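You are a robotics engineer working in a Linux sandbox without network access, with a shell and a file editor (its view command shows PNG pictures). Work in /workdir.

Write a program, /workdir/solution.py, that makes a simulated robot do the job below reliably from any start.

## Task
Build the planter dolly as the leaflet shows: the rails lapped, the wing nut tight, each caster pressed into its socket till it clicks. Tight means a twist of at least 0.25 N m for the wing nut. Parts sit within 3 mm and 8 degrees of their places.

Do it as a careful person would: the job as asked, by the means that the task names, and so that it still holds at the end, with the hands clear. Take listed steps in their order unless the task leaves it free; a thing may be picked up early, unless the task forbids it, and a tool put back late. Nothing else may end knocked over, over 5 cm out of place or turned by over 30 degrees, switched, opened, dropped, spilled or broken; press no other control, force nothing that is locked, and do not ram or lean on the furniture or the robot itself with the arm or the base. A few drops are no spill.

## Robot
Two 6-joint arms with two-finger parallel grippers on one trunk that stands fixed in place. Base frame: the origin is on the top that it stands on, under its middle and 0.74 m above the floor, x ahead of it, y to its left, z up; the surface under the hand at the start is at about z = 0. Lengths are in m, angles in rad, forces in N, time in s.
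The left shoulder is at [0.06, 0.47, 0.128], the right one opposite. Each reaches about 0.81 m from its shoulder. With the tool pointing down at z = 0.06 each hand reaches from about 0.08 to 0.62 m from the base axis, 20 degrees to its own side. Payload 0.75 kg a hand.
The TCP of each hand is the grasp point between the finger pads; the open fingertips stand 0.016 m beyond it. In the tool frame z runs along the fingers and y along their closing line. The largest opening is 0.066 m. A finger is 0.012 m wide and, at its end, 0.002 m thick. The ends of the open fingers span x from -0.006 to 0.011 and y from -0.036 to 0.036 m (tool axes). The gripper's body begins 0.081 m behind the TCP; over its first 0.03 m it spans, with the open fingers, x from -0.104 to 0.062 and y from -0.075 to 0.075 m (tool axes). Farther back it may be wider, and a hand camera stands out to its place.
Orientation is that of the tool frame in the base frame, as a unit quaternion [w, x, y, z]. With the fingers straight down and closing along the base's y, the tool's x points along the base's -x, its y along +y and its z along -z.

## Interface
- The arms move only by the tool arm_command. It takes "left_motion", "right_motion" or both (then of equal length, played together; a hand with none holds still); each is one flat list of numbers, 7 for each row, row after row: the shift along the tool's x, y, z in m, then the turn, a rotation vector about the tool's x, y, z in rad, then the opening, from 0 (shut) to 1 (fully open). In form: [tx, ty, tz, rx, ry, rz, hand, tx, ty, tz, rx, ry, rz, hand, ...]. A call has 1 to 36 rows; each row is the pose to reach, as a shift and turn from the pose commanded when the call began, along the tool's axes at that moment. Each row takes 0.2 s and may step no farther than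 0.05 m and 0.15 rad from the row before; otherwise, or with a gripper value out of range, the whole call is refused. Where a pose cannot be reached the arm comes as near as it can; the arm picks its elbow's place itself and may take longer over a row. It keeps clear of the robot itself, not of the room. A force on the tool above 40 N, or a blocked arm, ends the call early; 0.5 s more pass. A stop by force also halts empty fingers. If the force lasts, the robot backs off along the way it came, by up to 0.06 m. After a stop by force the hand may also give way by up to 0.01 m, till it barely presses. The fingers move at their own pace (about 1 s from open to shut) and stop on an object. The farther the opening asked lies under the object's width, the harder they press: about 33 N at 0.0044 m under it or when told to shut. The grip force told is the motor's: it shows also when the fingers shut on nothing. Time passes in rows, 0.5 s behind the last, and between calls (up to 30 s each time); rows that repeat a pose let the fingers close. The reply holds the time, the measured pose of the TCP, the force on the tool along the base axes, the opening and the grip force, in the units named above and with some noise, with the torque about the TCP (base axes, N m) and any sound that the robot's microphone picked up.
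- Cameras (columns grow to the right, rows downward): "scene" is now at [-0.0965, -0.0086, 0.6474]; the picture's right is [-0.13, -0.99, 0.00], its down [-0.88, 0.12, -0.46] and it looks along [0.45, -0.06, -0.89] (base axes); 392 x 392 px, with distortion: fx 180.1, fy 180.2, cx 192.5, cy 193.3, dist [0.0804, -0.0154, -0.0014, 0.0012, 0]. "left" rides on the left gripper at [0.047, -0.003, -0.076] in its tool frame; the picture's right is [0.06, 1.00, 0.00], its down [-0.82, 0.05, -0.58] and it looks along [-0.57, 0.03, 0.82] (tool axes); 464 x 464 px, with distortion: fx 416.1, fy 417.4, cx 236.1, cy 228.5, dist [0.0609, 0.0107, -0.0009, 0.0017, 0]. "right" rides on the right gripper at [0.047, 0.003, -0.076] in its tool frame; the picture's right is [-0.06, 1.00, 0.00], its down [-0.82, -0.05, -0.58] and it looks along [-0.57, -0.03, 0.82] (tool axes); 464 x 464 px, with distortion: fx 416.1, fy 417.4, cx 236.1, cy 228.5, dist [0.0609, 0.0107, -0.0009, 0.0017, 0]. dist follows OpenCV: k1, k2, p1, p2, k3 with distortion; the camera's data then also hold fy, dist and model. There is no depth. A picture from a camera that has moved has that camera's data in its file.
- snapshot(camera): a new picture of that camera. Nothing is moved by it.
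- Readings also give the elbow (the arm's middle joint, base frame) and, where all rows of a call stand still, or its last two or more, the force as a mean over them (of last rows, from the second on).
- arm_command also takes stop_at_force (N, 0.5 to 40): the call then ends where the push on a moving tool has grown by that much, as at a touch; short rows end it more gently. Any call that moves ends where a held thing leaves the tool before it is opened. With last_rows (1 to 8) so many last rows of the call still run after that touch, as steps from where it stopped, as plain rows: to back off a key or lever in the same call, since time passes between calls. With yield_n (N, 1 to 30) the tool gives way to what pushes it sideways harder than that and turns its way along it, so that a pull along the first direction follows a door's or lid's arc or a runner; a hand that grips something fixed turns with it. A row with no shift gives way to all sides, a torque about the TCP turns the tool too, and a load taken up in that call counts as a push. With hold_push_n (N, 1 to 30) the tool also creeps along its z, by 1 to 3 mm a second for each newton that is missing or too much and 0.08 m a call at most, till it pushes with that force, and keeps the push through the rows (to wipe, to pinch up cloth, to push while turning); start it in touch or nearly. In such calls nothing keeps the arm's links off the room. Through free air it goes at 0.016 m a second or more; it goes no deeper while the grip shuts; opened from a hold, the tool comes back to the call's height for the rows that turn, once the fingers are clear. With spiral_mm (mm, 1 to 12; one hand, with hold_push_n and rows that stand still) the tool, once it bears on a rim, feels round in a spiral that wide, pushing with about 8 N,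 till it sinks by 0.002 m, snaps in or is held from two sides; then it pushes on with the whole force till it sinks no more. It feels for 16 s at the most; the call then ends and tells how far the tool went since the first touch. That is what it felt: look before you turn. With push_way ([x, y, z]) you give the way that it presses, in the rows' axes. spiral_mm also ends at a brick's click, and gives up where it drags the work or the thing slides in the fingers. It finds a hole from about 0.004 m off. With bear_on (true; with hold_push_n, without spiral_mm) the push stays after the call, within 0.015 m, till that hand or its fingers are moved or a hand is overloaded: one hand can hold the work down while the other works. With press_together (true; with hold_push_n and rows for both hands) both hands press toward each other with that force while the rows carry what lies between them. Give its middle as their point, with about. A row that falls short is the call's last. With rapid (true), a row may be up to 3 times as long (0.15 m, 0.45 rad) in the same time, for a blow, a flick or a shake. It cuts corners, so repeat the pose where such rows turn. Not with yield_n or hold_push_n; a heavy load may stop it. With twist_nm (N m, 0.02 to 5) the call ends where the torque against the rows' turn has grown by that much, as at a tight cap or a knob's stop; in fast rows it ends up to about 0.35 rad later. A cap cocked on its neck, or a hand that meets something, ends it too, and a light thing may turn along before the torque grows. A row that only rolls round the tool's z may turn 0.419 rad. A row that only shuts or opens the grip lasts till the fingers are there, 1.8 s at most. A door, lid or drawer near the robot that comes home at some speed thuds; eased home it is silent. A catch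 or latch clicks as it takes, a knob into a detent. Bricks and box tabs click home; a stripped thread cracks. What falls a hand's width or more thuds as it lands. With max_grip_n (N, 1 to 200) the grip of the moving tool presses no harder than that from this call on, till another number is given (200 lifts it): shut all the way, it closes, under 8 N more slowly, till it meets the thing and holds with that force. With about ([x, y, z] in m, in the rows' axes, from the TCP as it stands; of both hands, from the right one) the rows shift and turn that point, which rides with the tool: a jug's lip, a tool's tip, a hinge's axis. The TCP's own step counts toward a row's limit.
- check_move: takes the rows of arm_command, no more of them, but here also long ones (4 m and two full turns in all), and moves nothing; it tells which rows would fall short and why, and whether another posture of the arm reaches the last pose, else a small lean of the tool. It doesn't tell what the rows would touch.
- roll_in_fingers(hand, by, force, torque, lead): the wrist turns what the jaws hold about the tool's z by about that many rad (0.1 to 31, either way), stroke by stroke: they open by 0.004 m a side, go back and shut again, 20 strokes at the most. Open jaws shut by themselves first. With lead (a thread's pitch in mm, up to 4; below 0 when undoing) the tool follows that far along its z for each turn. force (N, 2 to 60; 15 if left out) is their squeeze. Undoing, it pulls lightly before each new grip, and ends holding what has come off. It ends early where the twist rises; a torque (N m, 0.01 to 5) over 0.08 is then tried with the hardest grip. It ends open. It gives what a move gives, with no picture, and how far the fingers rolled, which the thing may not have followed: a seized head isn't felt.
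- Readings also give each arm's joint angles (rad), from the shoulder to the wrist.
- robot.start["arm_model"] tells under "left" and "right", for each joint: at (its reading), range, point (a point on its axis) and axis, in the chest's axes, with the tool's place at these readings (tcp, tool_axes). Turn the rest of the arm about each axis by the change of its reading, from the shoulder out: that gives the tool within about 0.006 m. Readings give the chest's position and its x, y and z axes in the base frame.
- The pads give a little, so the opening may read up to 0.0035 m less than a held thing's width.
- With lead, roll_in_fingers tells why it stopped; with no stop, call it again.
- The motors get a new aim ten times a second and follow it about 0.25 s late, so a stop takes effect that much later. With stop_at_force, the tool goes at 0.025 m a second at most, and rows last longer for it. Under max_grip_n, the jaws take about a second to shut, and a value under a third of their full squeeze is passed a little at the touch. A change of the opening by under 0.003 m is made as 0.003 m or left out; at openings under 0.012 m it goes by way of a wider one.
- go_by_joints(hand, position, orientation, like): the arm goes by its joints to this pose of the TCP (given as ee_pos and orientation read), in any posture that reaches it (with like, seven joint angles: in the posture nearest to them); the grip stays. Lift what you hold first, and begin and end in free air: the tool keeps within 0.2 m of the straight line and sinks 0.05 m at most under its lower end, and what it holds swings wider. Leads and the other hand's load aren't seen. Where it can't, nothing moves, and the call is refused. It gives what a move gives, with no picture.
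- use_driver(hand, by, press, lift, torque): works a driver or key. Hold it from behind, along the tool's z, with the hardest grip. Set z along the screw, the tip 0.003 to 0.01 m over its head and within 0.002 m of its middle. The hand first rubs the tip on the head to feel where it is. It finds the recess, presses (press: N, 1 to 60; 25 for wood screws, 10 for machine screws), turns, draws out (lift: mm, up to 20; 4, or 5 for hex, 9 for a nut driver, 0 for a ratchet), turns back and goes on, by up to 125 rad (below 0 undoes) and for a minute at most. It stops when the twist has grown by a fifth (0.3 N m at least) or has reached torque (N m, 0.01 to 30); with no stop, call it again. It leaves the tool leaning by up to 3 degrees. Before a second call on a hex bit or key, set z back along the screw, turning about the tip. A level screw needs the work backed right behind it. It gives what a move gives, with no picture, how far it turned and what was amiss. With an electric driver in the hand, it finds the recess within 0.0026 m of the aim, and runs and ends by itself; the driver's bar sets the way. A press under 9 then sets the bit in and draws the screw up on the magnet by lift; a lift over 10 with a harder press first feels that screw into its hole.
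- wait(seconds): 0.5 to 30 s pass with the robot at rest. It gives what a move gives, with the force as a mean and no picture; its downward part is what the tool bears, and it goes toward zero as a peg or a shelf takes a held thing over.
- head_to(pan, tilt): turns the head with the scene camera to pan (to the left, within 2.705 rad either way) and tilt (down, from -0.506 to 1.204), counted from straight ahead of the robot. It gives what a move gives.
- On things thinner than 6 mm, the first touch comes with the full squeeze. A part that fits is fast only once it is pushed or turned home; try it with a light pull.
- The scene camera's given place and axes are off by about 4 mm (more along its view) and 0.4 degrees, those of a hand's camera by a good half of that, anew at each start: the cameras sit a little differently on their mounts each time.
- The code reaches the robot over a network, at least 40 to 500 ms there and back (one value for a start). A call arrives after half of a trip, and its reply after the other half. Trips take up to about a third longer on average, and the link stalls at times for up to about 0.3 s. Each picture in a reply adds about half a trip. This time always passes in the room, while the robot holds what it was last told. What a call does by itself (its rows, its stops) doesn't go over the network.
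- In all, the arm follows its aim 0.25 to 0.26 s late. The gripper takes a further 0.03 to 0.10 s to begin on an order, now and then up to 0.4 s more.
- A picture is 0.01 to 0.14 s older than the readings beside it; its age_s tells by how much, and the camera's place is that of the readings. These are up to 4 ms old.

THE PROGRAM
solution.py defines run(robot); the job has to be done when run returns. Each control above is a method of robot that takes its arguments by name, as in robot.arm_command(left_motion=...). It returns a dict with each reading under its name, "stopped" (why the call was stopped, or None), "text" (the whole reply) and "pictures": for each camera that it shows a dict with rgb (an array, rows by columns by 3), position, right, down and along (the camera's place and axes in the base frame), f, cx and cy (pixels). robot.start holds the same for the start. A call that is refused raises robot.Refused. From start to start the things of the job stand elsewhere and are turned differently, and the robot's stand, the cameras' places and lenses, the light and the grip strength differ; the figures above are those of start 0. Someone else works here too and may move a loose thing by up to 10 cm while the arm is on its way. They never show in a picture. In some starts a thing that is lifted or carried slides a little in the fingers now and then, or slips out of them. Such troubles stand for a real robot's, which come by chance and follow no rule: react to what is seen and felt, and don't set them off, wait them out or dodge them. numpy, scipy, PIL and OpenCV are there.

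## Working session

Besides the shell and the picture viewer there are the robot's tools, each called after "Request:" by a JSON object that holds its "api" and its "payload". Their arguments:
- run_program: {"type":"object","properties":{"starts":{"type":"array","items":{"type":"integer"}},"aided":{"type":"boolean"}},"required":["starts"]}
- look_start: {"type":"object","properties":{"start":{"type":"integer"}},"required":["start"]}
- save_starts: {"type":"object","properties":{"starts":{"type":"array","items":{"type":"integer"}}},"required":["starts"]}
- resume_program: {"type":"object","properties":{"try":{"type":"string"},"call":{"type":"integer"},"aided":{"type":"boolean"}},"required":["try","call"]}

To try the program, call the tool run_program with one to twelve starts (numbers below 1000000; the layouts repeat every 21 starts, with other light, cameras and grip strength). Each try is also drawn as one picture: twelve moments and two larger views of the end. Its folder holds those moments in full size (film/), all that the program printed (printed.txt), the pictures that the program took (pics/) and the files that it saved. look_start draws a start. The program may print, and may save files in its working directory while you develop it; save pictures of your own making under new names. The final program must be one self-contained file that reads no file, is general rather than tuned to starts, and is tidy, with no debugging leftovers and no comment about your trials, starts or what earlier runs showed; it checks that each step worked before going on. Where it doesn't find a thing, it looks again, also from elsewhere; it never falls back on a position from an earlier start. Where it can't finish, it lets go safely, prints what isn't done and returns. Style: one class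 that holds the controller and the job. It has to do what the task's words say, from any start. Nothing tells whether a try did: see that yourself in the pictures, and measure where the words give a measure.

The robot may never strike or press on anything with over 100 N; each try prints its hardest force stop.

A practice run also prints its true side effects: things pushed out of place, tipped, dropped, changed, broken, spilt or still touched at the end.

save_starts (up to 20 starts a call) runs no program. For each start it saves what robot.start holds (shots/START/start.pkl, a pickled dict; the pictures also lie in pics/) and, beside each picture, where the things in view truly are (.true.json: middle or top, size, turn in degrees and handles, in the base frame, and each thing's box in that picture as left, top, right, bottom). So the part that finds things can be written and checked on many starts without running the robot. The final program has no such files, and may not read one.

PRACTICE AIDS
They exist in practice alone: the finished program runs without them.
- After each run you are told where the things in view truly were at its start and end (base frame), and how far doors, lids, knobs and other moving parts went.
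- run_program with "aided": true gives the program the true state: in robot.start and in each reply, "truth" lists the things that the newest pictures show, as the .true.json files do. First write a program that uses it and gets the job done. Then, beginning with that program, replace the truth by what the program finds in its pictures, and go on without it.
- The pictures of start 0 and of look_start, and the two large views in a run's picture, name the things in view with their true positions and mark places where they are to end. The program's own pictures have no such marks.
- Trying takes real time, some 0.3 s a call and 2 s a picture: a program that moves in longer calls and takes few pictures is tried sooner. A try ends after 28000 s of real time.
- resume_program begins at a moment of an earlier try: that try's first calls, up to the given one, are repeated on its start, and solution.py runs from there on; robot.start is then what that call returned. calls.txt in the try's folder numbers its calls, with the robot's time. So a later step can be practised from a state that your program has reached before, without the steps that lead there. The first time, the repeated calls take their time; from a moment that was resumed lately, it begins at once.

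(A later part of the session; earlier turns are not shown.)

```bash
cd /workdir; ls -R runs/003_start0; head -c 5000 runs/003_start0/printed.txt; cat runs/003_start0/calls.txt | cut -c1-200; grep -n "right_ee_pos\|right_orientation" runs/003_start0/printed.txt | cut -c1-100
```

```text
runs/003_start0:
calls.txt
film
film.png
pics
printed.txt
solution.py

runs/003_start0/film:
00_0s.png
01_0s.png
02_5s.png
03_5s.png
04_5s.png
05_11s.png
06_11s.png
07_16s.png
08_16s.png
09_16s.png
10_18s.png
11_18s.png

runs/003_start0/pics:
000_left.json
000_left.png
000_right.json
000_right.png
000_scene.json
000_scene.png
003_right.json
003_right.png
006_right.json
006_right.png
008_right.json
008_right.png
010_right.json
010_right.png
014_right.json
014_right.png
016_right.json
016_right.png
018_right.json
018_right.png
022_left.json
022_left.png
024_left.json
024_left.png
/workdir/runs/003_start0 ['.link', 'solution.py', 'printed.txt', 'pics'] 3.13.15 (main, Aug  5 2026, 12:25:43) [GCC 15.3.0]
['Refused', 'start']
[{"name": "bolt rail", "centre": [0.341, -0.106, 0.02], "size": [0.3, 0.045, 0.04], "yaw": 89.0, "tilt": 0, "foot_top_z": [0.0, 0.04]}, {"name": "cross rail", "centre": [0.108, 0.145, 0.013], "size": [0.3, 0.045, 0.026], "yaw": -89.0, "tilt": 0, "foot_top_z": [0.0, 0.026]}, {"name": "caster socket", "centre": [0.491, 0.0, 0.016], "size": [0.024, 0.023, 0.031], "yaw": -178.0, "tilt": 0, "foot_top_z": [0.0, 0.031]}, {"name": "caster socket", "centre": [0.212, 0.246, 0.016], "size": [0.024, 0.023, 0.031], "yaw": 173.0, "tilt": 0, "foot_top_z": [0.0, 0.031]}, {"name": "caster socket", "centre": [0.377, 0.341, 0.016], "size": [0.024, 0.023, 0.031], "yaw": -5.0, "tilt": 0, "foot_top_z": [0.0, 0.031]}, {"name": "caster socket", "centre": [0.29, 0.005, 0.016], "size": [0.024, 0.023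, 0.031], "yaw": -105.0, "tilt": 0, "foot_top_z": [0.0, 0.031]}, {"name": "wing nut", "centre": [0.145, -0.063, 0.009], "size": [0.041, 0.017, 0.023], "yaw": 42.0, "tilt": 90, "foot_top_z": [0.0, 0.017]}, {"name": "stem caster", "centre": [0.445, -0.238, 0.013], "size": [0.048, 0.027, 0.084], "yaw": 138.0, "tilt": 91, "foot_top_z": [-0.001, 0.028]}, {"name": "stem caster", "centre": [0.255, -0.09, 0.013], "size": [0.048, 0.027, 0.084], "yaw": -168.0, "tilt": 91, "foot_top_z": [-0.001, 0.028]}, {"name": "stem caster", "centre": [0.402, -0.243, 0.013], "size": [0.048, 0.027, 0.084], "yaw": -20.0, "tilt": 91, "foot_top_z": [-0.001, 0.028]}, {"name": "stem caster", "centre": [0.401, -0.59, 0.013], "size": [0.048, 0.027, 0.084], "yaw": 159.0, "tilt": 91, "foot_top_z": [-0.001, 0.028]}, {"name": "socket block", "centre": [0.28, 0.125, 0.013], "size": [0.199, 0.044, 0.026], "yaw": -90.0, "tilt": 0, "foot_top_z": [0.0, 0.026]}, {"name": "caster block", "centre": [0.337, -0.4, 0.018], "size": [0.141, 0.07, 0.036], "yaw": -67.0, "tilt": 0, "foot_top_z": [0.0, 0.036]}, {"name": "caster block", "centre": [0.215, -0.415, 0.018], "size": [0.141, 0.07, 0.036], "yaw": -90.0, "tilt": 0, "foot_top_z": [0.0, 0.036]}, {"name": "leaflet", "centre": [0.648, -0.276, 0.133], "size": [0.42, 0.193, 0.265], "yaw": -85.0, "tilt": 0, "foot_top_z": [0.0, 0.265]}]
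time_s: 2.0
left_ee_pos: [0.3019, 0.3473, 0.2439]
left_orientation: [-0.014, 0.0, 1.0, 0.007]
left_contact_force: [6.6, -3.8, 4.1]
left_moment: [0.07, 0.28, 0.02]
left_width: 0.066
left_grip_force: 0.1
left_joint angles: [0.469, -0.269, 0.0, 1.805, 0.0, 1.637, 0.469]
left_elbow: [0.0399, 0.48, 0.433]
right_ee_pos: [0.2707, -0.2286, 0.3145]
right_orientation: [-0.003, 0.0, 1.0, -0.003]
right_contact_force: [1.0, 1.2, 1.5]
right_moment: [-0.13, 0.05, -0.01]
right_width: 0.066
right_grip_force: 0.0
right_joint angles: [0.852, -0.086, 0.0, 1.379, 0.002, 1.859, 0.852]
right_elbow: [0.0819, -0.4449, 0.4321]
chest position: [0.0, -0.0001, 0.1281]
chest axes: [[1.0, 0.0, 0.0], [0.0, 1.0, 0.0], [0.0, 0.0, 1.0]]
head pan, tilt: [-0.134, 1.094]
dict_keys(['stopped', 'text', 'time_s', 'left_ee_pos', 'left_orientation', 'left_contact_force', 'left_moment', 'left_width', 'left_grip_force', 'left_joint angles', 'left_elbow', 'right_ee_pos', 'right_orientation', 'right_contact_force', 'right_moment', 'right_width', 'right_grip_force', 'right_joint angles', 'right_elbow', 'chest position', 'chest axes', 'head pan, tilt', 'truth', 'pictures'])
time_s: 3.6
left_ee_pos: [0.3013, 0.3478, 0.2433]
left_orientation: [-0.014, 0.0, 1.0, 0.008]
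left_contact_force: [5.7, -4.3, 4.4]
left_moment: [0.03, 0.27, 0.01]
left_width: 0.066
left_grip_force: 0.1
left_joint angles: [0.469, -0.271, 0.0, 1.808, 0.0, 1.637, 0.468]
left_elbow: [0.0389, 0.4801, 0.433]
right_ee_pos: [0.33, -0.2767, 0.2412]
right_orientation: [0.245, -0.004, 0.969, -0.007]
right_contact_force: [4.9, 6.3, 2.2]
right_moment: [-0.07, 0.12, -0.06]
right_width: 0.066
right_grip_force: 0.0
right_joint angles: [0.841, -0.318, 0.0, 1.936, -0.396, 1.213, 0.915]
right_elbow: [0.0351, -0.498, 0.4322]
chest position: [0.0, -0.0001, 0.1281]
chest axes: [[1.0, 0.0, 0.0], [0.0, 1.0, 0.0], [0.0, 0.0, 1.0]]
head pan, tilt: [-0.134, 1.094]
dict_keys(['stopped', 'text', 'time_s', 'left_ee_pos', 'left_orientation', 'left_contact_force', 'left_moment', 'left_width', 'left_grip_force', 'left_joint angles', 'left_elbow', 'right_ee_pos', 'right_orientation', 'right_contact_force', 'right_moment', 'right_width', 'right_grip_force', 'right_joint angles', 'right_elbow', 'chest position', 'chest axes', 'head pan, tilt', 'truth', 'pictures'])
taken
dict_keys(['stopped', 'text', 'taken', 'truth', 'pictures'])
time_s: 5.2
left_ee_pos: [0.3012, 0.3481, 0.2432]
left_orientation: [-0.014, 0.0, 1.0, 0.008]
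left_contact_force: [6.3, -3.3, 2.9]
left_moment: [0.03, 0.22, 0.02]
left_width: 0.066
left_grip_force: 0.0
left_joint angles: [0.469, -0.272, 0.0, 1.81, 0.0, 1.635, 0.468]
left_elbow: [0.0389, 0.4801, 0.433]
right_ee_pos: [0.4563, -0.1713, 0.2133]
right_orienta1 2.0 s go_by_joints
2 3.6 s go_by_joints
3 3.7 s snapshot
4 5.2 s go_by_joints
5 5.2 s snapshot
6 6.6 s go_by_joints
7 6.8 s snapshot
8 7.9 s go_by_joints
9 8.0 s snapshot
10 9.5 s go_by_joints
11 10.8 s go_by_joints
12 10.9 s snapshot
13 12.0 s go_by_joints
14 12.1 s snapshot
15 13.4 s go_by_joints
16 13.5 s snapshot
17 14.3 s arm_command
18 16.0 s go_by_joints
19 16.1 s snapshot
20 17.5 s go_by_joints
21 17.6 s snapshot
13:right_ee_pos: [0.2707, -0.2286, 0.3145]
14:right_orientation: [-0.003, 0.0, 1.0, -0.003]
24:dict_keys(['stopped', 'text', 'time_s', 'left_ee_pos', 'left_orientation', 'left_contact_force', 
34:right_ee_pos: [0.33, -0.2767, 0.2412]
35:right_orientation: [0.245, -0.004, 0.969, -0.007]
45:dict_keys(['stopped', 'text', 'time_s', 'left_ee_pos', 'left_orientation', 'left_contact_force', 
57:right_ee_pos: [0.4563, -0.1713, 0.2133]
58:right_orientation: [0.253, -0.002, 0.967, -0.006]
68:dict_keys(['stopped', 'text', 'time_s', 'left_ee_pos', 'left_orientation', 'left_contact_force', 
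80:right_ee_pos: [0.4623, -0.3677, 0.206]
81:right_orientation: [0.241, -0.002, 0.971, -0.006]
91:dict_keys(['stopped', 'text', 'time_s', 'left_ee_pos', 'left_orientation', 'left_contact_force', 
103:right_ee_pos: [0.4598, -0.2725, 0.1198]
104:right_orientation: [0.256, 0.003, 0.967, -0.002]
114:dict_keys(['stopped', 'text', 'time_s', 'left_ee_pos', 'left_orientation', 'left_contact_force',
126:right_ee_pos: [0.3499, -0.2727, 0.1341]
127:right_orientation: [-0.017, 0.002, 1.0, -0.014]
137:dict_keys(['stopped', 'text', 'time_s', 'left_ee_pos', 'left_orientation', 'left_contact_force',
147:right_ee_pos: [0.2356, -0.0948, 0.0661]
148:right_orientation: [-0.174, 0.0, 0.985, -0.006]
158:dict_keys(['stopped', 'text', 'time_s', 'left_ee_pos', 'left_orientation', 'left_contact_force',
171:right_ee_pos: [0.1368, -0.0668, 0.0351]
172:right_orientation: [-0.179, 0.001, 0.984, -0.019]
182:dict_keys(['stopped', 'text', 'time_s', 'left_ee_pos', 'left_orientation', 'left_contact_force',
194:right_ee_pos: [0.3161, -0.1071, 0.0744]
195:right_orientation: [-0.093, 0.0, 0.996, -0.004]
205:dict_keys(['stopped', 'text', 'time_s', 'left_ee_pos', 'left_orientation', 'left_contact_force',
217:right_ee_pos: [0.3239, -0.1069, 0.0984]
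218:right_orientation: [-0.097, -0.002, 0.995, -0.009]
229:dict_keys(['stopped', 'text', 'time_s', 'left_ee_pos', 'left_orientation', 'left_contact_force',
239:right_ee_pos: [0.324, -0.1068, 0.0994]
240:right_orientation: [-0.097, -0.002, 0.995, -0.009]
250:dict_keys(['stopped', 'text', 'time_s', 'left_ee_pos', 'left_orientation', 'left_contact_force',
262:right_ee_pos: [0.3243, -0.1067, 0.0997]
263:right_orientation: [-0.097, -0.002, 0.995, -0.009]
273:dict_keys(['stopped', 'text', 'time_s', 'left_ee_pos', 'left_orientation', 'left_contact_force',
```

```bash
cd /workdir; cat > mont.py <<'E'
import sys
from PIL import Image, ImageDraw
def mont(files,out,cols=3,scale=1.0,rot=0,crop=None):
    ims=[Image.open(f).convert('RGB') for f in files]
    if crop: ims=[i.crop(crop) for i in ims]
    if rot: ims=[i.rotate(rot) for i in ims]
    ims=[i.resize((int(i.width*scale),int(i.height*scale)),Image.BICUBIC) for i in ims]
    w=max(i.width for i in ims);h=max(i.height for i in ims)
    rows=(len(ims)+cols-1)//cols
    W=Image.new('RGB',(w*cols,h*rows))
    for k,i in enumerate(ims):
        ImageDraw.Draw(i).text((3,3),'/'.join(files[k].split('/')[-1:]),fill=(255,255,0))
        W.paste(i,((k%cols)*w,(k//cols)*h))
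    W.save(out)
if __name__=='__main__':
    import argparse
    a=argparse.ArgumentParser();a.add_argument('files',nargs='+');a.add_argument('-o',default='/workdir/tmp/a.png');a.add_argument('-c',type=int,default=3);a.add_argument('-s',type=float,default=1);a.add_argument('-r',type=int,default=0);a.add_argument('--crop')
    a=a.parse_args(); mont(a.files,a.o,a.c,a.s,a.r,tuple(map(int,a.crop.split(','))) if a.crop else None)
E
P=runs/003_start0/pics; python3 mont.py $P/003_right.png $P/006_right.png $P/008_right.png $P/010_right.png -c 2 -s 1.6 -r 180; python3 mont.py $P/014_right.png $P/016_right.png $P/018_right.png $P/022_left.png $P/024_left.png -c 3 -s 1.1 -o tmp/b.png
```

```text
(no output)
```

View /workdir/tmp/a.png

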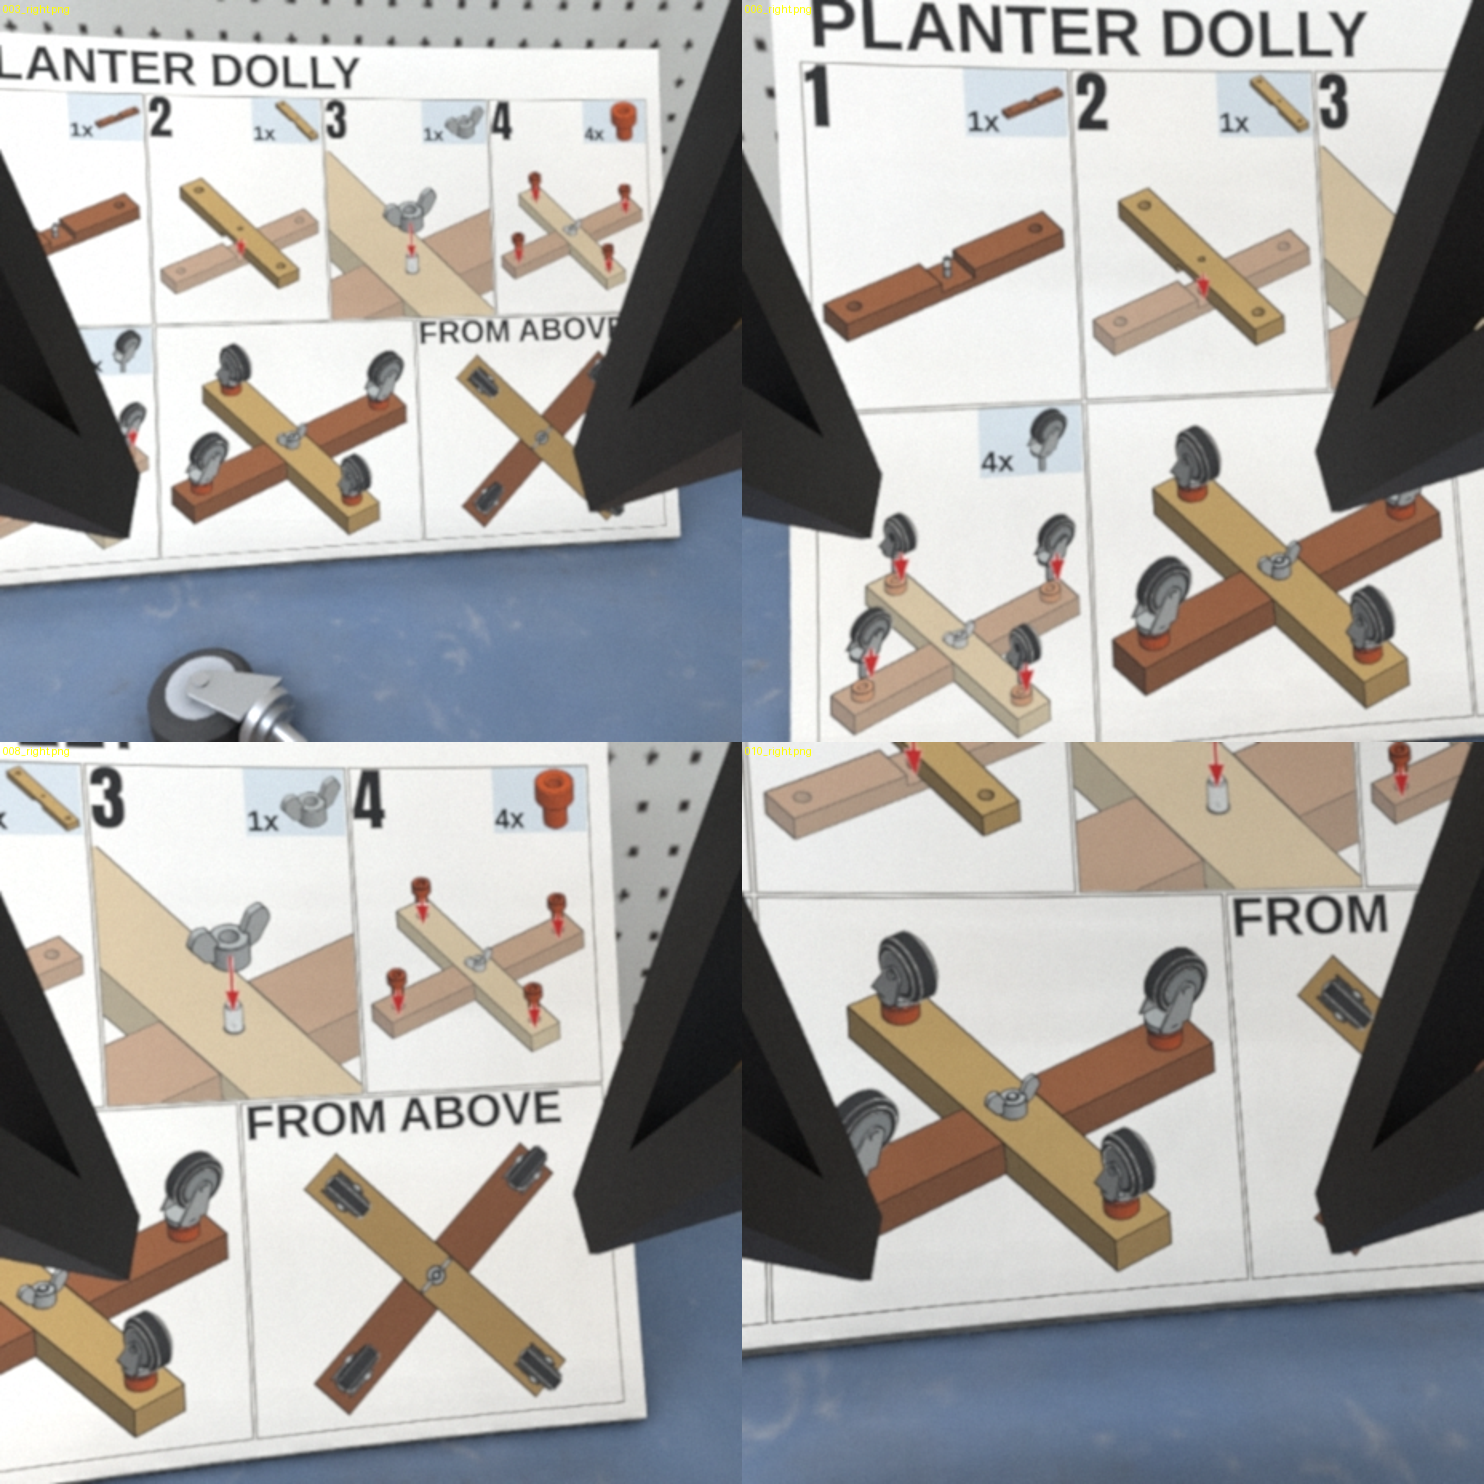

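View /workdir/tmp/b.png

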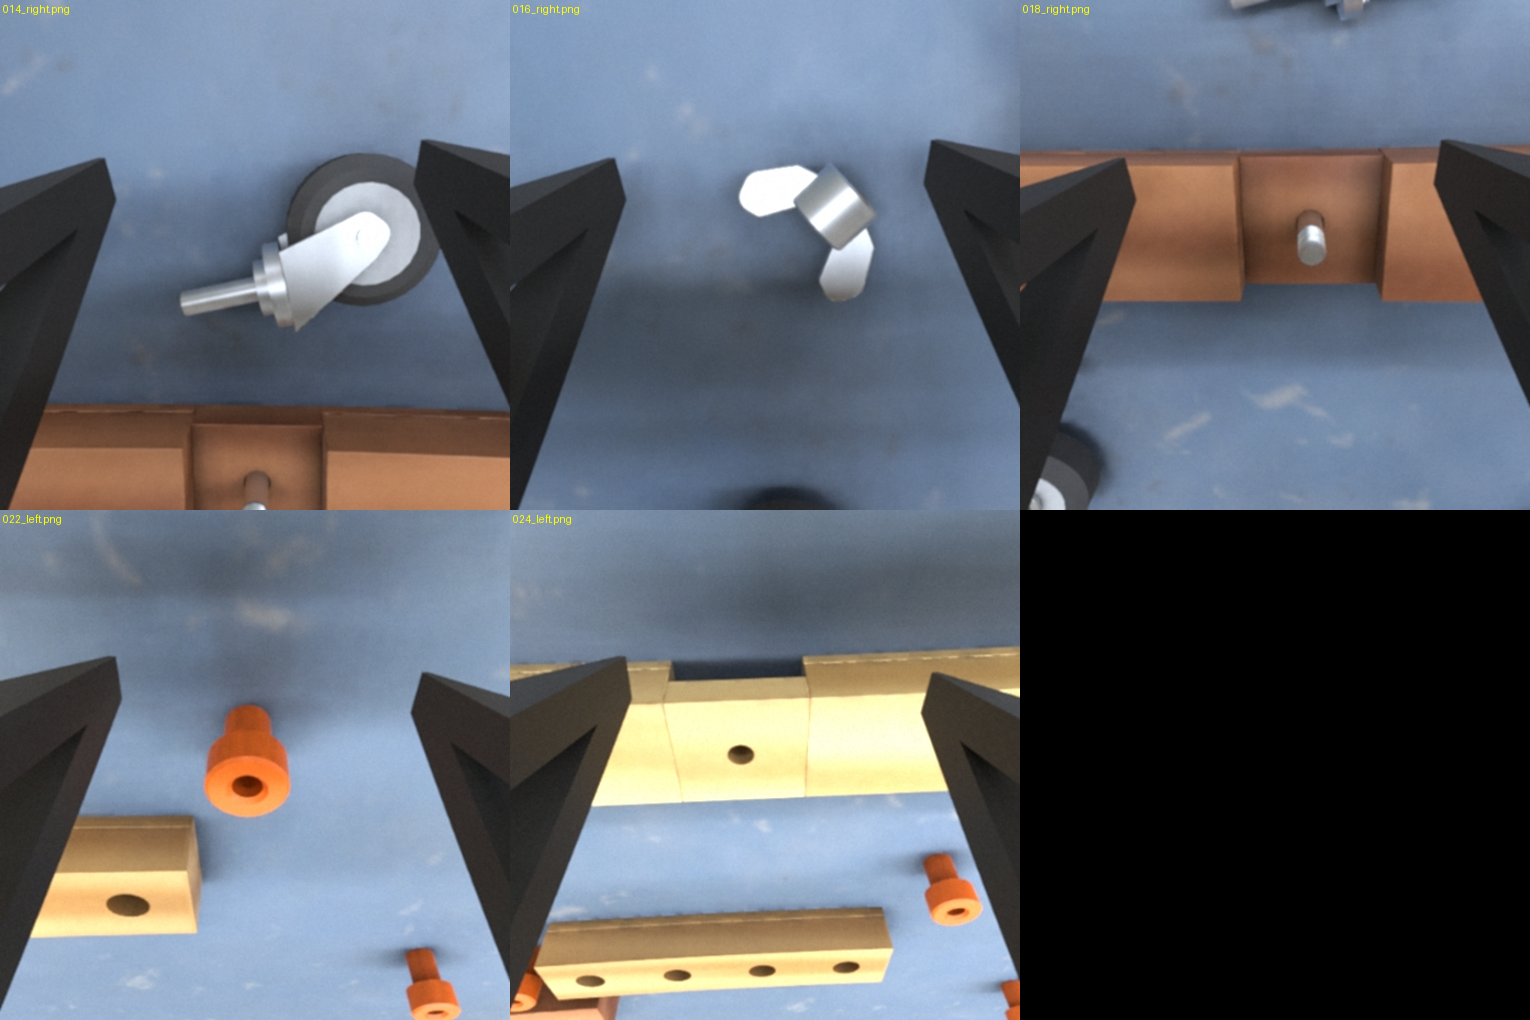

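```bash
cd /workdir; python3 - <<'E'
import json,pickle,collections,numpy as np
S=collections.defaultdict(set)
for s in range(20):
    t=json.load(open(f'/workdir/shots/{s}/pics/000_scene.true.json'))['things']
    for x in t: S[x['name']].add((tuple(x['size']),x['tilt'],tuple(x['foot_top_z'])))
    d=pickle.load(open(f'shots/{s}/start.pkl','rb'))
    p=d['pictures']
    print(s,d['head pan, tilt'],np.round(p['scene']['position'],3),p['scene']['f'],p['scene']['rgb'].shape,p['left']['f'],p['right']['f'],p['left']['rgb'].shape, np.round(d['left_ee_pos'],2),np.round(d['right_ee_pos'],2),d['arm_model']['left']['point'][0],d['arm_model']['right']['point'][0])
for k,v in S.items(): print(k,v)
E
```

```text
0 [-0.134, 1.094] [-0.096 -0.009  0.647] 180.1 (392, 392, 3) 416.1 416.1 (464, 464, 3) [0.35 0.05 0.22] [ 0.27 -0.23  0.31] [0.06, 0.47, -0.048] [0.06, -0.47, -0.048]
1 [-0.3, 0.99] [-0.092 -0.021  0.654] 193.7 (392, 392, 3) 416.1 416.1 (464, 464, 3) [0.4  0.47 0.28] [ 0.31 -0.39  0.29] [0.06, 0.47, -0.048] [0.06, -0.47, -0.048]
2 [0.239, 1.086] [-0.097  0.015  0.648] 187.8 (392, 392, 3) 416.1 416.1 (464, 464, 3) [0.37 0.19 0.22] [ 0.34 -0.09  0.22] [0.06, 0.47, -0.048] [0.06, -0.47, -0.048]
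3 [0.012, 0.927] [-0.085  0.001  0.659] 139.4 (392, 392, 3) 416.1 416.1 (464, 464, 3) [0.34 0.09 0.22] [ 0.33 -0.14  0.26] [0.06, 0.47, -0.048] [0.06, -0.47, -0.048]
4 [-0.021, 1.072] [-0.094 -0.001  0.649] 191.3 (392, 392, 3) 416.1 416.1 (464, 464, 3) [0.35 0.04 0.22] [ 0.27 -0.23  0.32] [0.06, 0.47, -0.048] [0.06, -0.47, -0.048]
5 [-0.033, 1.075] [-0.095 -0.002  0.649] 192.9 (392, 392, 3) 416.1 416.1 (464, 464, 3) [0.28 0.08 0.27] [ 0.37 -0.25  0.22] [0.06, 0.47, -0.048] [0.06, -0.47, -0.048]
6 [-0.389, 1.04] [-0.097 -0.026  0.651] 154.4 (392, 392, 3) 416.1 416.1 (464, 464, 3) [0.4  0.47 0.2 ] [ 0.38 -0.46  0.3 ] [0.06, 0.47, -0.048] [0.06, -0.47, -0.048]
7 [0.033, 1.154] [-0.1    0.002  0.644] 155.5 (392, 392, 3) 416.1 416.1 (464, 464, 3) [0.35 0.06 0.22] [ 0.34 -0.25  0.27] [0.06, 0.47, -0.048] [0.06, -0.47, -0.048]
8 [-0.07, 0.972] [-0.088 -0.005  0.656] 138.9 (392, 392, 3) 416.1 416.1 (464, 464, 3) [0.34 0.08 0.22] [ 0.42 -0.38  0.25] [0.06, 0.47, -0.048] [0.06, -0.47, -0.048]
9 [0.056, 0.925] [-0.085  0.004  0.659] 177.0 (392, 392, 3) 416.1 416.1 (464, 464, 3) [0.37 0.19 0.22] [ 0.34 -0.11  0.22] [0.06, 0.47, -0.048] [0.06, -0.47, -0.048]
10 [0.12, 1.026] [-0.092  0.008  0.652] 171.8 (392, 392, 3) 416.1 416.1 (464, 464, 3) [0.3  0.29 0.35] [ 0.35 -0.03  0.22] [0.06, 0.47, -0.048] [0.06, -0.47, -0.048]
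11 [0.4, 1.038] [-0.098  0.026  0.651] 164.7 (392, 392, 3) 416.1 416.1 (464, 464, 3) [0.36 0.34 0.25] [ 0.35 -0.03  0.22] [0.06, 0.47, -0.048] [0.06, -0.47, -0.048]
12 [0.15, 0.983] [-0.09   0.011  0.655] 173.1 (392, 392, 3) 416.1 416.1 (464, 464, 3) [0.33 0.26 0.22] [ 0.35 -0.06  0.22] [0.06, 0.47, -0.048] [0.06, -0.47, -0.048]
13 [0.037, 1.131] [-0.099  0.002  0.645] 143.8 (392, 392, 3) 416.1 416.1 (464, 464, 3) [0.33 0.13 0.26] [ 0.33 -0.13  0.22] [0.06, 0.47, -0.048] [0.06, -0.47, -0.048]
14 [-0.127, 1.138] [-0.1   -0.008  0.645] 139.8 (392, 392, 3) 416.1 416.1 (464, 464, 3) [0.34 0.1  0.22] [ 0.28 -0.21  0.31] [0.06, 0.47, -0.048] [0.06, -0.47, -0.048]
15 [-0.271, 1.086] [-0.098 -0.017  0.648] 172.2 (392, 392, 3) 416.1 416.1 (464, 464, 3) [0.29 0.01 0.22] [ 0.27 -0.23  0.32] [0.06, 0.47, -0.048] [0.06, -0.47, -0.048]
16 [-0.017, 0.908] [-0.084 -0.001  0.66 ] 169.4 (392, 392, 3) 416.1 416.1 (464, 464, 3) [0.31 0.17 0.26] [ 0.34 -0.09  0.22] [0.06, 0.47, -0.048] [0.06, -0.47, -0.048]
17 [0.07, 1.15] [-0.1    0.004  0.644] 192.7 (392, 392, 3) 416.1 416.1 (464, 464, 3) [0.34 0.24 0.24] [ 0.33 -0.13  0.22] [0.06, 0.47, -0.048] [0.06, -0.47, -0.048]
18 [0.108, 1.028] [-0.092  0.007  0.652] 182.2 (392, 392, 3) 416.1 416.1 (464, 464, 3) [0.32 0.15 0.22] [ 0.33 -0.14  0.22] [0.06, 0.47, -0.048] [0.06, -0.47, -0.048]
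19 [0.002, 1.126] [-0.098  0.     0.646] 185.2 (392, 392, 3) 416.1 416.1 (464, 464, 3) [0.33 0.12 0.22] [ 0.31 -0.17  0.25] [0.06, 0.47, -0.048] [0.06, -0.47, -0.048]
bolt rail {((0.3, 0.045, 0.04), 0, (0.0, 0.04))}
cross rail {((0.3, 0.045, 0.026), 0, (0.0, 0.026))}
caster socket {((0.024, 0.023, 0.031), 0, (0.0, 0.031))}
wing nut {((0.041, 0.017, 0.023), 90, (0.0, 0.017))}
stem caster {((0.048, 0.027, 0.084), 91, (0.035, 0.064)), ((0.048, 0.027, 0.084), 91, (-0.001, 0.028))}
socket block {((0.199, 0.044, 0.026), 0, (0.0, 0.026))}
caster block {((0.141, 0.07, 0.036), 0, (0.0, 0.036))}
leaflet {((0.42, 0.193, 0.265), 0, (0.0, 0.265))}
```

```bash
cd /workdir; cat > solution.py <<'E'
import numpy as np, json, os, sys
from scipy.spatial.transform import Rotation as Rot
DOWN=np.array([[-1,0,0],[0,1,0],[0,0,-1.]])
def quat(R):
    q=Rot.from_matrix(R).as_quat(); return [float(q[3]),float(q[0]),float(q[1]),float(q[2])]
def mat(q): return Rot.from_quat([q[1],q[2],q[3],q[0]]).as_matrix()
def ori(yaw=0,pitch=0):
    return Rot.from_euler('z',yaw,degrees=True).as_matrix()@Rot.from_euler('y',-pitch,degrees=True).as_matrix()@DOWN
def run(robot):
    h='right'
    C={}
    def show(tag,r):
        p=np.array(r[h+'_ee_pos']); R=mat(r[h+'_orientation'])
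        e=Rot.from_matrix(R@C['R'].T).as_rotvec(degrees=True)
        print(tag,'t',r['time_s'],'cmd',np.round(C['p']*1000,1),'err',np.round((p-C['p'])*1000,1),np.round(e,1),'F',r[h+'_contact_force'],r[h+'_moment'],r['stopped'])
    def go(p,R):
        r=robot.go_by_joints(hand=h,position=list(map(float,p)),orientation=quat(R)); C['p']=np.array(p,float);C['R']=R; show('go',r); return r
    def mv(d,n=1,hold=0):
        d=np.array(d,float)/1000
        t=C['R'].T@d
        rows=[]
        for i in range(n): rows+=[*(t*(i+1)/n),0,0,0,1]
        rows+=[*t,0,0,0,1]*hold
        r=robot.arm_command(right_motion=[float(x) for x in rows]); C['p']=C['p']+d; show('mv',r)
    go([0.35,-0.1,0.15],ori())
    show('wait',robot.wait(seconds=1)); show('wait',robot.wait(seconds=3)); show('wait',robot.wait(seconds=10))
    mv([0,0,0])
    for ax in range(3):
        e=np.eye(3)[ax]
        for i in range(7): mv(e*3)
        for i in range(9): mv(-e*3)
    show('wait',robot.wait(seconds=3))
    r=robot.check_move(right_motion=[0,0.6,0,0,0,0,1]); print(r['text'], {k:v for k,v in r.items() if k!='text'})
    r=robot.check_move(right_motion=[0,0.06,0,0,0,0,1]); print(r['text'])
    r=robot.head_to(pan=0,tilt=1.2); print(r['pictures'].keys()); robot.snapshot(camera='scene')
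E
```

```text
(no output)
```

Request:
{"api": "run_program", "payload": {"starts": [0]}}

```text
start 0: the program ran to its end; ended at 62 s after 58 calls; force stops 0; side effects: none; picture: runs/004_start0/film.png
truly, at the start (base frame, m): bolt rail middle [0.341, -0.106, 0.02], turned 89.0 degrees; cross rail middle [0.108, 0.145, 0.013], turned -89.0 degrees; caster socket middle [0.491, 0.0, 0.016], turned -178.0 degrees; caster socket middle [0.212, 0.246, 0.016], turned 173.0 degrees; caster socket middle [0.377, 0.341, 0.016], turned -5.0 degrees; caster socket middle [0.29, 0.005, 0.016], turned -105.0 degrees; wing nut middle [0.145, -0.063, 0.009], turned 42.0 degrees; stem caster middle [0.445, -0.238, 0.013], turned 138.0 degrees; stem caster middle [0.255, -0.09, 0.013], turned -168.0 degrees; stem caster middle [0.402, -0.243, 0.013], turned -20.0 degrees; stem caster middle [0.401, -0.59, 0.013], turned 159.0 degrees; socket block middle [0.28, 0.125, 0.013], turned -90.0 degrees; caster block middle [0.337, -0.4, 0.018], turned -67.0 degrees; caster block middle [0.215, -0.415, 0.018], turned -90.0 degrees; leaflet middle [0.648, -0.276, 0.133], turned -85.0 degrees
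truly, at the end (base frame, m): bolt rail middle [0.341, -0.106, 0.02], turned 89.0 degrees; cross rail middle [0.108, 0.145, 0.013], turned -89.0 degrees; caster socket middle [0.491, 0.0, 0.016], turned -178.0 degrees; caster socket middle [0.212, 0.246, 0.016], turned 173.0 degrees; caster socket middle [0.377, 0.341, 0.016], turned -5.0 degrees; caster socket middle [0.29, 0.005, 0.016], turned -105.0 degrees; wing nut middle [0.145, -0.063, 0.009], turned 42.0 degrees; stem caster middle [0.445, -0.238, 0.013], turned 138.0 degrees; stem caster middle [0.255, -0.09, 0.013], turned -168.0 degrees; stem caster middle [0.402, -0.243, 0.013], turned -20.0 degrees; stem caster middle [0.401, -0.59, 0.013], turned 159.0 degrees; socket block middle [0.28, 0.125, 0.013], turned -90.0 degrees; caster block middle [0.337, -0.4, 0.018], turned -67.0 degrees; leaflet middle [0.648, -0.276, 0.133], turned -85.0 degrees; caster block middle [0.215, -0.415, 0.018], turned -90.0 degrees

mv t 45.5 cmd [ 344. -106.  156.] err [ -0.8  -0.8 -23.3] [-2.1  1.8  0. ] F [-0.2, 1.3, -4.6] [0.15, -0.13, 0.01] None
mv t 46.3 cmd [ 344. -106.  159.] err [ -0.5  -0.7 -22.8] [-2.1  1.8  0. ] F [-0.2, 0.2, -4.2] [0.14, -0.11, 0.02] None
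mv t 47.1 cmd [ 344. -106.  162.] err [ -0.2  -0.4 -22.6] [-2.2  1.8  0. ] F [0.2, 0.1, -5.7] [0.12, -0.1, 0.02] None
mv t 47.9 cmd [ 344. -106.  165.] err [ -0.2  -0.1 -23.6] [-2.1  1.7  0. ] F [0.3, 0.4, -4.0] [0.16, -0.12, -0.03] None
mv t 48.7 cmd [ 344. -106.  168.] err [ -0.5  -0.6 -24.2] [-2.2  1.8  0. ] F [0.6, 0.9, -4.6] [0.16, -0.14, 0.0] None
mv t 49.5 cmd [ 344. -106.  171.] err [ -0.1  -0.2 -23.8] [-2.1  1.8  0. ] F [1.0, 0.1, -4.6] [0.16, -0.11, 0.01] None
mv t 50.3 cmd [ 344. -106.  168.] err [  0.1   0.1 -20.5] [-2.1  1.7  0. ] F [5.6, 7.0, -0.3] [-0.19, 0.11, 0.01] None
mv t 51.1 cmd [ 344. -106.  165.] err [  0.2   0.5 -19.2] [-1.9  1.6  0. ] F [7.4, 10.4, 1.7] [-0.17, 0.1, 0.02] None
mv t 51.9 cmd [ 344. -106.  162.] err [  0.2   0.4 -18.7] [-1.8  1.5  0. ] F [7.2, 9.7, 1.6] [-0.16, 0.13, 0.01] None
mv t 52.7 cmd [ 344. -106.  159.] err [  0.    0.2 -18. ] [-1.8  1.5  0. ] F [6.4, 8.9, 1.3] [-0.13, 0.12, 0.01] None
mv t 53.5 cmd [ 344. -106.  156.] err [  0.5   0.8 -15.7] [-1.6  1.3  0. ] F [5.8, 8.5, 1.8] [-0.16, 0.15, -0.04] None
mv t 54.5 cmd [ 344. -106.  153.] err [  0.3   0.3 -16.1] [-1.6  1.4  0. ] F [6.0, 8.8, 1.4] [-0.17, 0.12, -0.01] None
mv t 55.3 cmd [ 344. -106.  150.] err [  0.1   0.2 -15.8] [-1.5  1.3  0. ] F [6.7, 7.9, 1.4] [-0.13, 0.14, 0.0] None
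mv t 56.1 cmd [ 344. -106.  147.] err [  0.3   0.4 -14.1] [-1.4  1.3  0. ] F [5.0, 6.4, 2.1] [-0.16, 0.09, 0.02] None
mv t 56.9 cmd [ 344. -106.  144.] err [ -0.2  -0.4 -15.7] [-1.4  1.3  0. ] F [6.0, 8.0, 1.3] [-0.16, 0.13, 0.01] None
wait t 60.5 cmd [ 344. -106.  144.] err [ -0.4  -0.7 -15.8] [-1.4  1.3  0. ] F [5.0, 6.1, 1.1] [-0.11, 0.08, 0.0] None
right hand would fall short: row 1 (row 1: the arm would meet the other arm; short by 0.559 m and 0.0 rad; no clear posture reaches the last pose from here) {'stopped': None, 'right hand would fall short': 'row 1 (row 1: the arm would meet the other arm; short by 0.559 m and 0.0 rad; no clear posture reaches the last pose from here)', 'pictures': {}}
right hand would fall short: row 1 (row 1: the arm would meet the other arm; short by 0.018 m and 0.0 rad; no clear posture reaches the last pose from here; it does with the tool turned by [0.192, 0.192, 0.0] rad about the base axes)
dict_keys([])
```

```bash
cd /workdir; head -48 runs/004_start0/printed.txt | cut -c1-130; python3 - <<'E'
import json
for s in range(20):
    t=json.load(open(f'/workdir/shots/{s}/pics/000_scene.true.json'))['things']
    for x in t:
        if x['foot_top_z'][0]>0.01: print(s,x)
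E
```

```text
go t 1.3 cmd [ 350. -100.  150.] err [-2.  -4.3 -5.3] [-0.7  0.6  0. ] F [-6.4, -7.9, -1.9] [-0.11, 0.12, -0.02] None
wait t 2.9 cmd [ 350. -100.  150.] err [-0.8 -2.5 -5.4] [-0.6  0.5  0. ] F [-5.4, -7.7, -1.6] [-0.01, -0.07, 0.01] None
wait t 6.5 cmd [ 350. -100.  150.] err [-0.5 -2.  -5.2] [-0.6  0.5  0. ] F [-4.5, -5.0, -1.8] [-0.02, -0.05, 0.01] None
wait t 17.2 cmd [ 350. -100.  150.] err [-0.5 -1.3 -5.7] [-0.6  0.5  0. ] F [-1.9, -2.7, -0.5] [0.0, -0.05, -0.03] None
mv t 18.0 cmd [ 350. -100.  150.] err [-0.5 -1.3 -5.7] [-0.6  0.5  0. ] F [-2.7, -3.5, -1.0] [-0.01, -0.01, 0.0] None
mv t 18.8 cmd [ 353. -100.  150.] err [-3.1 -0.8 -5.4] [-0.6  0.5  0. ] F [-6.8, -7.0, -2.3] [0.13, -0.14, 0.01] None
mv t 19.5 cmd [ 356. -100.  150.] err [-2.4 -0.8 -6.4] [-0.6  0.5  0. ] F [-7.0, -7.7, -2.7] [0.1, -0.16, 0.0] None
mv t 20.4 cmd [ 359. -100.  150.] err [-1.8 -1.8 -6.4] [-0.6  0.5  0. ] F [-6.6, -7.9, -2.9] [0.1, -0.14, -0.01] None
mv t 21.2 cmd [ 362. -100.  150.] err [-2.  -0.6 -5.2] [-0.5  0.5  0. ] F [-6.8, -7.5, -2.3] [0.1, -0.09, -0.03] None
mv t 22.0 cmd [ 365. -100.  150.] err [-2.4 -0.3 -5.9] [-0.5  0.5  0. ] F [-7.3, -8.1, -2.8] [0.1, -0.14, -0.01] None
mv t 22.8 cmd [ 368. -100.  150.] err [-3.4 -1.2 -5.6] [-0.5  0.5  0. ] F [-7.9, -8.5, -2.8] [0.12, -0.15, -0.02] None
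mv t 23.7 cmd [ 371. -100.  150.] err [-3.8 -1.4 -5.7] [-0.5  0.5  0. ] F [-7.4, -8.0, -2.7] [0.13, -0.15, 0.03] None
mv t 24.5 cmd [ 368. -100.  150.] err [-0.3 -0.7 -5.8] [-0.6  0.5  0. ] F [0.5, 0.7, 2.2] [-0.04, 0.0, 0.03] None
mv t 25.3 cmd [ 365. -100.  150.] err [ 0.4 -1.6 -9.6] [-0.8  0.7 -0.1] F [4.5, 4.3, 2.6] [-0.15, 0.08, 0.01] None
mv t 26.1 cmd [ 362. -100.  150.] err [  1.6  -1.2 -11.5] [-1.   0.9 -0.1] F [5.0, 5.4, 2.3] [-0.14, 0.13, 0.03] None
mv t 26.9 cmd [ 359. -100.  150.] err [  1.8  -1.2 -15.1] [-1.3  1.1 -0.1] F [5.8, 6.6, 2.1] [-0.17, 0.11, 0.02] None
mv t 27.7 cmd [ 356. -100.  150.] err [  2.1  -1.2 -17.7] [-1.6  1.4 -0.1] F [7.0, 8.5, 1.4] [-0.19, 0.11, 0.03] None
mv t 28.5 cmd [ 353. -100.  150.] err [  1.7  -1.4 -20.8] [-1.9  1.6 -0.1] F [9.3, 9.5, 0.6] [-0.16, 0.11, 0.02] None
mv t 29.3 cmd [ 350. -100.  150.] err [  1.5  -0.4 -20.9] [-1.9  1.7 -0.1] F [7.4, 11.0, 1.5] [-0.16, 0.13, 0.07] None
mv t 30.1 cmd [ 347. -100.  150.] err [  2.1  -0.7 -20.8] [-1.9  1.6 -0.1] F [8.4, 8.9, 0.5] [-0.14, 0.1, 0.0] None
mv t 31.0 cmd [ 344. -100.  150.] err [  1.3  -1.2 -20.6] [-1.9  1.6 -0.1] F [8.4, 10.1, 0.4] [-0.15, 0.07, 0.01] None
mv t 31.8 cmd [344. -97. 150.] err [ -0.2  -3.5 -20.4] [-1.9  1.5 -0.1] F [-0.3, -0.2, -4.2] [0.09, -0.12, 0.01] None
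mv t 32.6 cmd [344. -94. 150.] err [ -0.7  -3.1 -16.2] [-1.5  1.1 -0.1] F [-1.9, -3.5, -4.2] [0.11, -0.09, 0.0] None
mv t 33.4 cmd [344. -91. 150.] err [ -0.2  -3.4 -11.7] [-1.   0.9 -0.1] F [-3.8, -6.3, -2.5] [0.1, -0.14, 0.02] None
mv t 34.2 cmd [344. -88. 150.] err [-0.7 -3.2 -7.4] [-0.7  0.6 -0.1] F [-5.4, -7.3, -3.1] [0.1, -0.09, 0.02] None
mv t 35.0 cmd [344. -85. 150.] err [-0.3 -3.4 -5.3] [-0.5  0.5 -0.1] F [-6.0, -8.4, -3.3] [0.15, -0.12, 0.0] None
mv t 35.8 cmd [344. -82. 150.] err [-0.1 -2.1 -5. ] [-0.3  0.5 -0.1] F [-5.6, -9.2, -2.7] [0.15, -0.08, 0.02] None
mv t 36.6 cmd [344. -79. 150.] err [ 0.5 -2.7 -6.1] [-0.5  0.5 -0.1] F [-5.8, -9.1, -2.8] [0.16, -0.11, 0.02] None
mv t 37.4 cmd [344. -82. 150.] err [ 0.5  0.5 -6.1] [-0.5  0.5 -0.1] F [2.0, 1.9, 2.0] [0.01, -0.05, 0.01] None
mv t 38.2 cmd [344. -85. 150.] err [ -1.3   1.1 -11.9] [-1.   0.8  0. ] F [4.0, 5.6, 1.7] [-0.17, 0.05, -0.04] None
mv t 39.0 cmd [344. -88. 150.] err [ -1.5   1.4 -15.5] [-1.4  1.1  0. ] F [4.1, 7.5, 1.9] [-0.15, 0.13, -0.01] None
mv t 39.8 cmd [344. -91. 150.] err [ -1.5   0.8 -20. ] [-1.8  1.5  0. ] F [6.5, 10.3, 0.9] [-0.15, 0.11, 0.0] None
mv t 40.6 cmd [344. -94. 150.] err [ -0.6   0.  -21.4] [-1.9  1.6  0. ] F [6.5, 11.1, 0.8] [-0.13, 0.09, -0.02] None
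mv t 41.4 cmd [344. -97. 150.] err [ -0.5  -0.2 -21. ] [-1.8  1.6  0. ] F [8.1, 10.4, 0.4] [-0.16, 0.11, 0.0] None
mv t 42.2 cmd [ 344. -100.  150.] err [ -0.4   0.9 -20.2] [-1.9  1.5  0. ] F [6.6, 10.1, 0.4] [-0.09, 0.09, -0.01] None
mv t 43.0 cmd [ 344. -103.  150.] err [ -1.3   1.2 -20.6] [-1.9  1.6  0. ] F [7.7, 9.8, 1.6] [-0.13, 0.1, -0.03] None
mv t 43.9 cmd [ 344. -106.  150.] err [ -1.2   1.2 -19.6] [-1.9  1.6  0. ] F [7.4, 9.9, 0.8] [-0.12, 0.1, -0.01] None
mv t 44.6 cmd [ 344. -106.  153.] err [ -0.4  -0.1 -21.8] [-1.9  1.6  0. ] F [2.2, 3.2, -2.9] [0.17, -0.1, -0.02] None
mv t 45.5 cmd [ 344. -106.  156.] err [ -0.8  -0.8 -23.3] [-2.1  1.8  0. ] F [-0.2, 1.3, -4.6] [0.15, -0.13, 0.01] None
mv t 46.3 cmd [ 344. -106.  159.] err [ -0.5  -0.7 -22.8] [-2.1  1.8  0. ] F [-0.2, 0.2, -4.2] [0.14, -0.11, 0.02] None
mv t 47.1 cmd [ 344. -106.  162.] err [ -0.2  -0.4 -22.6] [-2.2  1.8  0. ] F [0.2, 0.1, -5.7] [0.12, -0.1, 0.02] None
mv t 47.9 cmd [ 344. -106.  165.] err [ -0.2  -0.1 -23.6] [-2.1  1.7  0. ] F [0.3, 0.4, -4.0] [0.16, -0.12, -0.03] None
mv t 48.7 cmd [ 344. -106.  168.] err [ -0.5  -0.6 -24.2] [-2.2  1.8  0. ] F [0.6, 0.9, -4.6] [0.16, -0.14, 0.0] None
mv t 49.5 cmd [ 344. -106.  171.] err [ -0.1  -0.2 -23.8] [-2.1  1.8  0. ] F [1.0, 0.1, -4.6] [0.16, -0.11, 0.01] None
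mv t 50.3 cmd [ 344. -106.  168.] err [  0.1   0.1 -20.5] [-2.1  1.7  0. ] F [5.6, 7.0, -0.3] [-0.19, 0.11, 0.01] None
mv t 51.1 cmd [ 344. -106.  165.] err [  0.2   0.5 -19.2] [-1.9  1.6  0. ] F [7.4, 10.4, 1.7] [-0.17, 0.1, 0.02] None
mv t 51.9 cmd [ 344. -106.  162.] err [  0.2   0.4 -18.7] [-1.8  1.5  0. ] F [7.2, 9.7, 1.6] [-0.16, 0.13, 0.01] None
mv t 52.7 cmd [ 344. -106.  159.] err [  0.    0.2 -18. ] [-1.8  1.5  0. ] F [6.4, 8.9, 1.3] [-0.13, 0.12, 0.01] None
19 {'name': 'stem caster', 'centre': [0.327, -0.322, 0.049], 'size': [0.048, 0.027, 0.084], 'yaw': 68.0, 'tilt': 91, 'foot_top_z': [0.035, 0.064], 'box': [269, 151, 284, 171]}
```

```bash
cd /workdir; mkdir -p dev; cat > dev/kin.py <<'E'
import numpy as np
from scipy.spatial.transform import Rotation as Rot
DOWN=np.array([[-1,0,0],[0,1,0],[0,0,-1.]])
J6=[0,1,3,4,5,6]
def quat(R):
    q=Rot.from_matrix(R).as_quat(); return [float(q[3]),float(q[0]),float(q[1]),float(q[2])]
def mat(q): return Rot.from_quat([q[1],q[2],q[3],q[0]]).as_matrix()
def skew(v): return np.array([[0,-v[2],v[1]],[v[2],0,-v[0]],[-v[1],v[0],0]])
def rot(v):
    v=np.asarray(v,float);a=np.linalg.norm(v)
    if a<1e-12: return np.eye(3)
    K=skew(v/a); return np.eye(3)+np.sin(a)*K+(1-np.cos(a))*K@K
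def rvec(R): return Rot.from_matrix(R).as_rotvec()
def T(R,p):
    M=np.eye(4);M[:3,:3]=R;M[:3,3]=p;return M
def inv(M): return T(M[:3,:3].T,-M[:3,:3].T@M[:3,3])
def ori(yaw=0,pitch=0,roll=0):
    return rot([0,0,np.radians(yaw)])@rot([0,-np.radians(pitch),0])@DOWN@rot([0,0,np.radians(roll)])
class Kin:
    def __init__(s,start,h):
        m=start['arm_model'][h]; c=np.array(start['chest position'])
        s.at=np.array(m['at'])[J6]; s.pt=np.array(m['point'])[J6]+c; s.ax=np.array(m['axis'])[J6]; s.ax/=np.linalg.norm(s.ax,axis=1)[:,None]
        s.rng=np.array(m['range'])[J6]
        s.M=T(Rot.from_matrix(np.array(m['tool_axes']).T).as_matrix(),np.array(m['tcp'])+c)
    def fk(s,q,full=False):
        A=np.eye(4);P=[];X=[]
        for i in range(6):
            P.append(A[:3,:3]@s.pt[i]+A[:3,3]);X.append(A[:3,:3]@s.ax[i])
            R=rot(s.ax[i]*(q[i]-s.at[i])); A=A@T(R,s.pt[i]-R@s.pt[i])
        M=A@s.M
        if not full: return M
        P=np.array(P);X=np.array(X)
        return M,np.vstack([np.cross(X,M[:3,3]-P).T,X.T]),P,X
    def ik(s,M,q):
        q=np.array(q,float)
        for i in range(30):
            N,J,_,_=s.fk(q,True)
            e=np.r_[M[:3,3]-N[:3,3],rvec(M[:3,:3]@N[:3,:3].T)]
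            if np.abs(e).max()<1e-7:break
            d=np.linalg.solve(J.T@J+1e-7*np.eye(6),J.T@e); q+=d*min(1,0.3/np.abs(d).max())
        return q
def meas(r,h): return T(mat(r[h+'_orientation']),r[h+'_ee_pos'])
E
cat > solution.py <<'E'
import sys; sys.path.insert(0,'/workdir/dev')
from kin import *
import pickle
def run(robot):
    rng=np.random.default_rng(1)
    log=[]
    for h,sg in (('right',-1),('left',1)):
        robot.go_by_joints(hand=h,position=[0.3,sg*0.5,0.25],orientation=quat(ori()))
    for h,sg in (('right',-1),('left',1)):
        K=Kin(robot.start,h)
        for it in range(14):
            rad=rng.uniform(0.25,0.56); az=-sg*rng.uniform(0,1.2)
            p=np.array([0.06+rad*np.cos(az),sg*0.47+rad*np.sin(az),rng.uniform(0.14,0.25)])
            if p[0]>0.42: p[0]=0.42
            C=T(ori(np.degrees(az)+rng.uniform(-60,60),rng.uniform(-25,45),rng.uniform(-30,30)),p)
            try: r=robot.go_by_joints(hand=h,position=p.tolist(),orientation=quat(C[:3,:3]))
            except robot.Refused as e: print('ref',e); continue
            qc=K.ik(C,np.array(r[h+'_joint angles'])[J6])
            def rec(tag,r): 
                r={k:v for k,v in r.items() if k not in('pictures','text')}; log.append((h,it,tag,qc.copy(),r))
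            rec('go',r)
            for k in range(8):
                if k<2: s=rng.choice([-1,1],6) if k==0 else -s; dq=s*0.07
                elif k<4: dq=s*0.006
                elif k==4: dq=0*s
                else: dq=-s*np.array([.006,.006,.02,.02,.01,.02])
                rows=[];n=3 if k<2 else 1
                for i in range(n):
                    D=inv(C)@K.fk(qc+dq*(i+1)/n); rows+=[*D[:3,3],*rvec(D[:3,:3]),1]
                try: r=robot.arm_command(**{h+'_motion':[float(x) for x in rows]})
                except robot.Refused as e: print('ref',e); break
                qc=qc+dq; C=K.fk(qc); rec(k,r)
                if r['stopped']: print(r['stopped']); break
        robot.go_by_joints(hand=h,position=[0.3,sg*0.5,0.25],orientation=quat(ori()))
    pickle.dump(({k:v for k,v in robot.start.items() if k!='pictures'},log),open('log.pkl','wb'))
E
```

```text
(no output)
```

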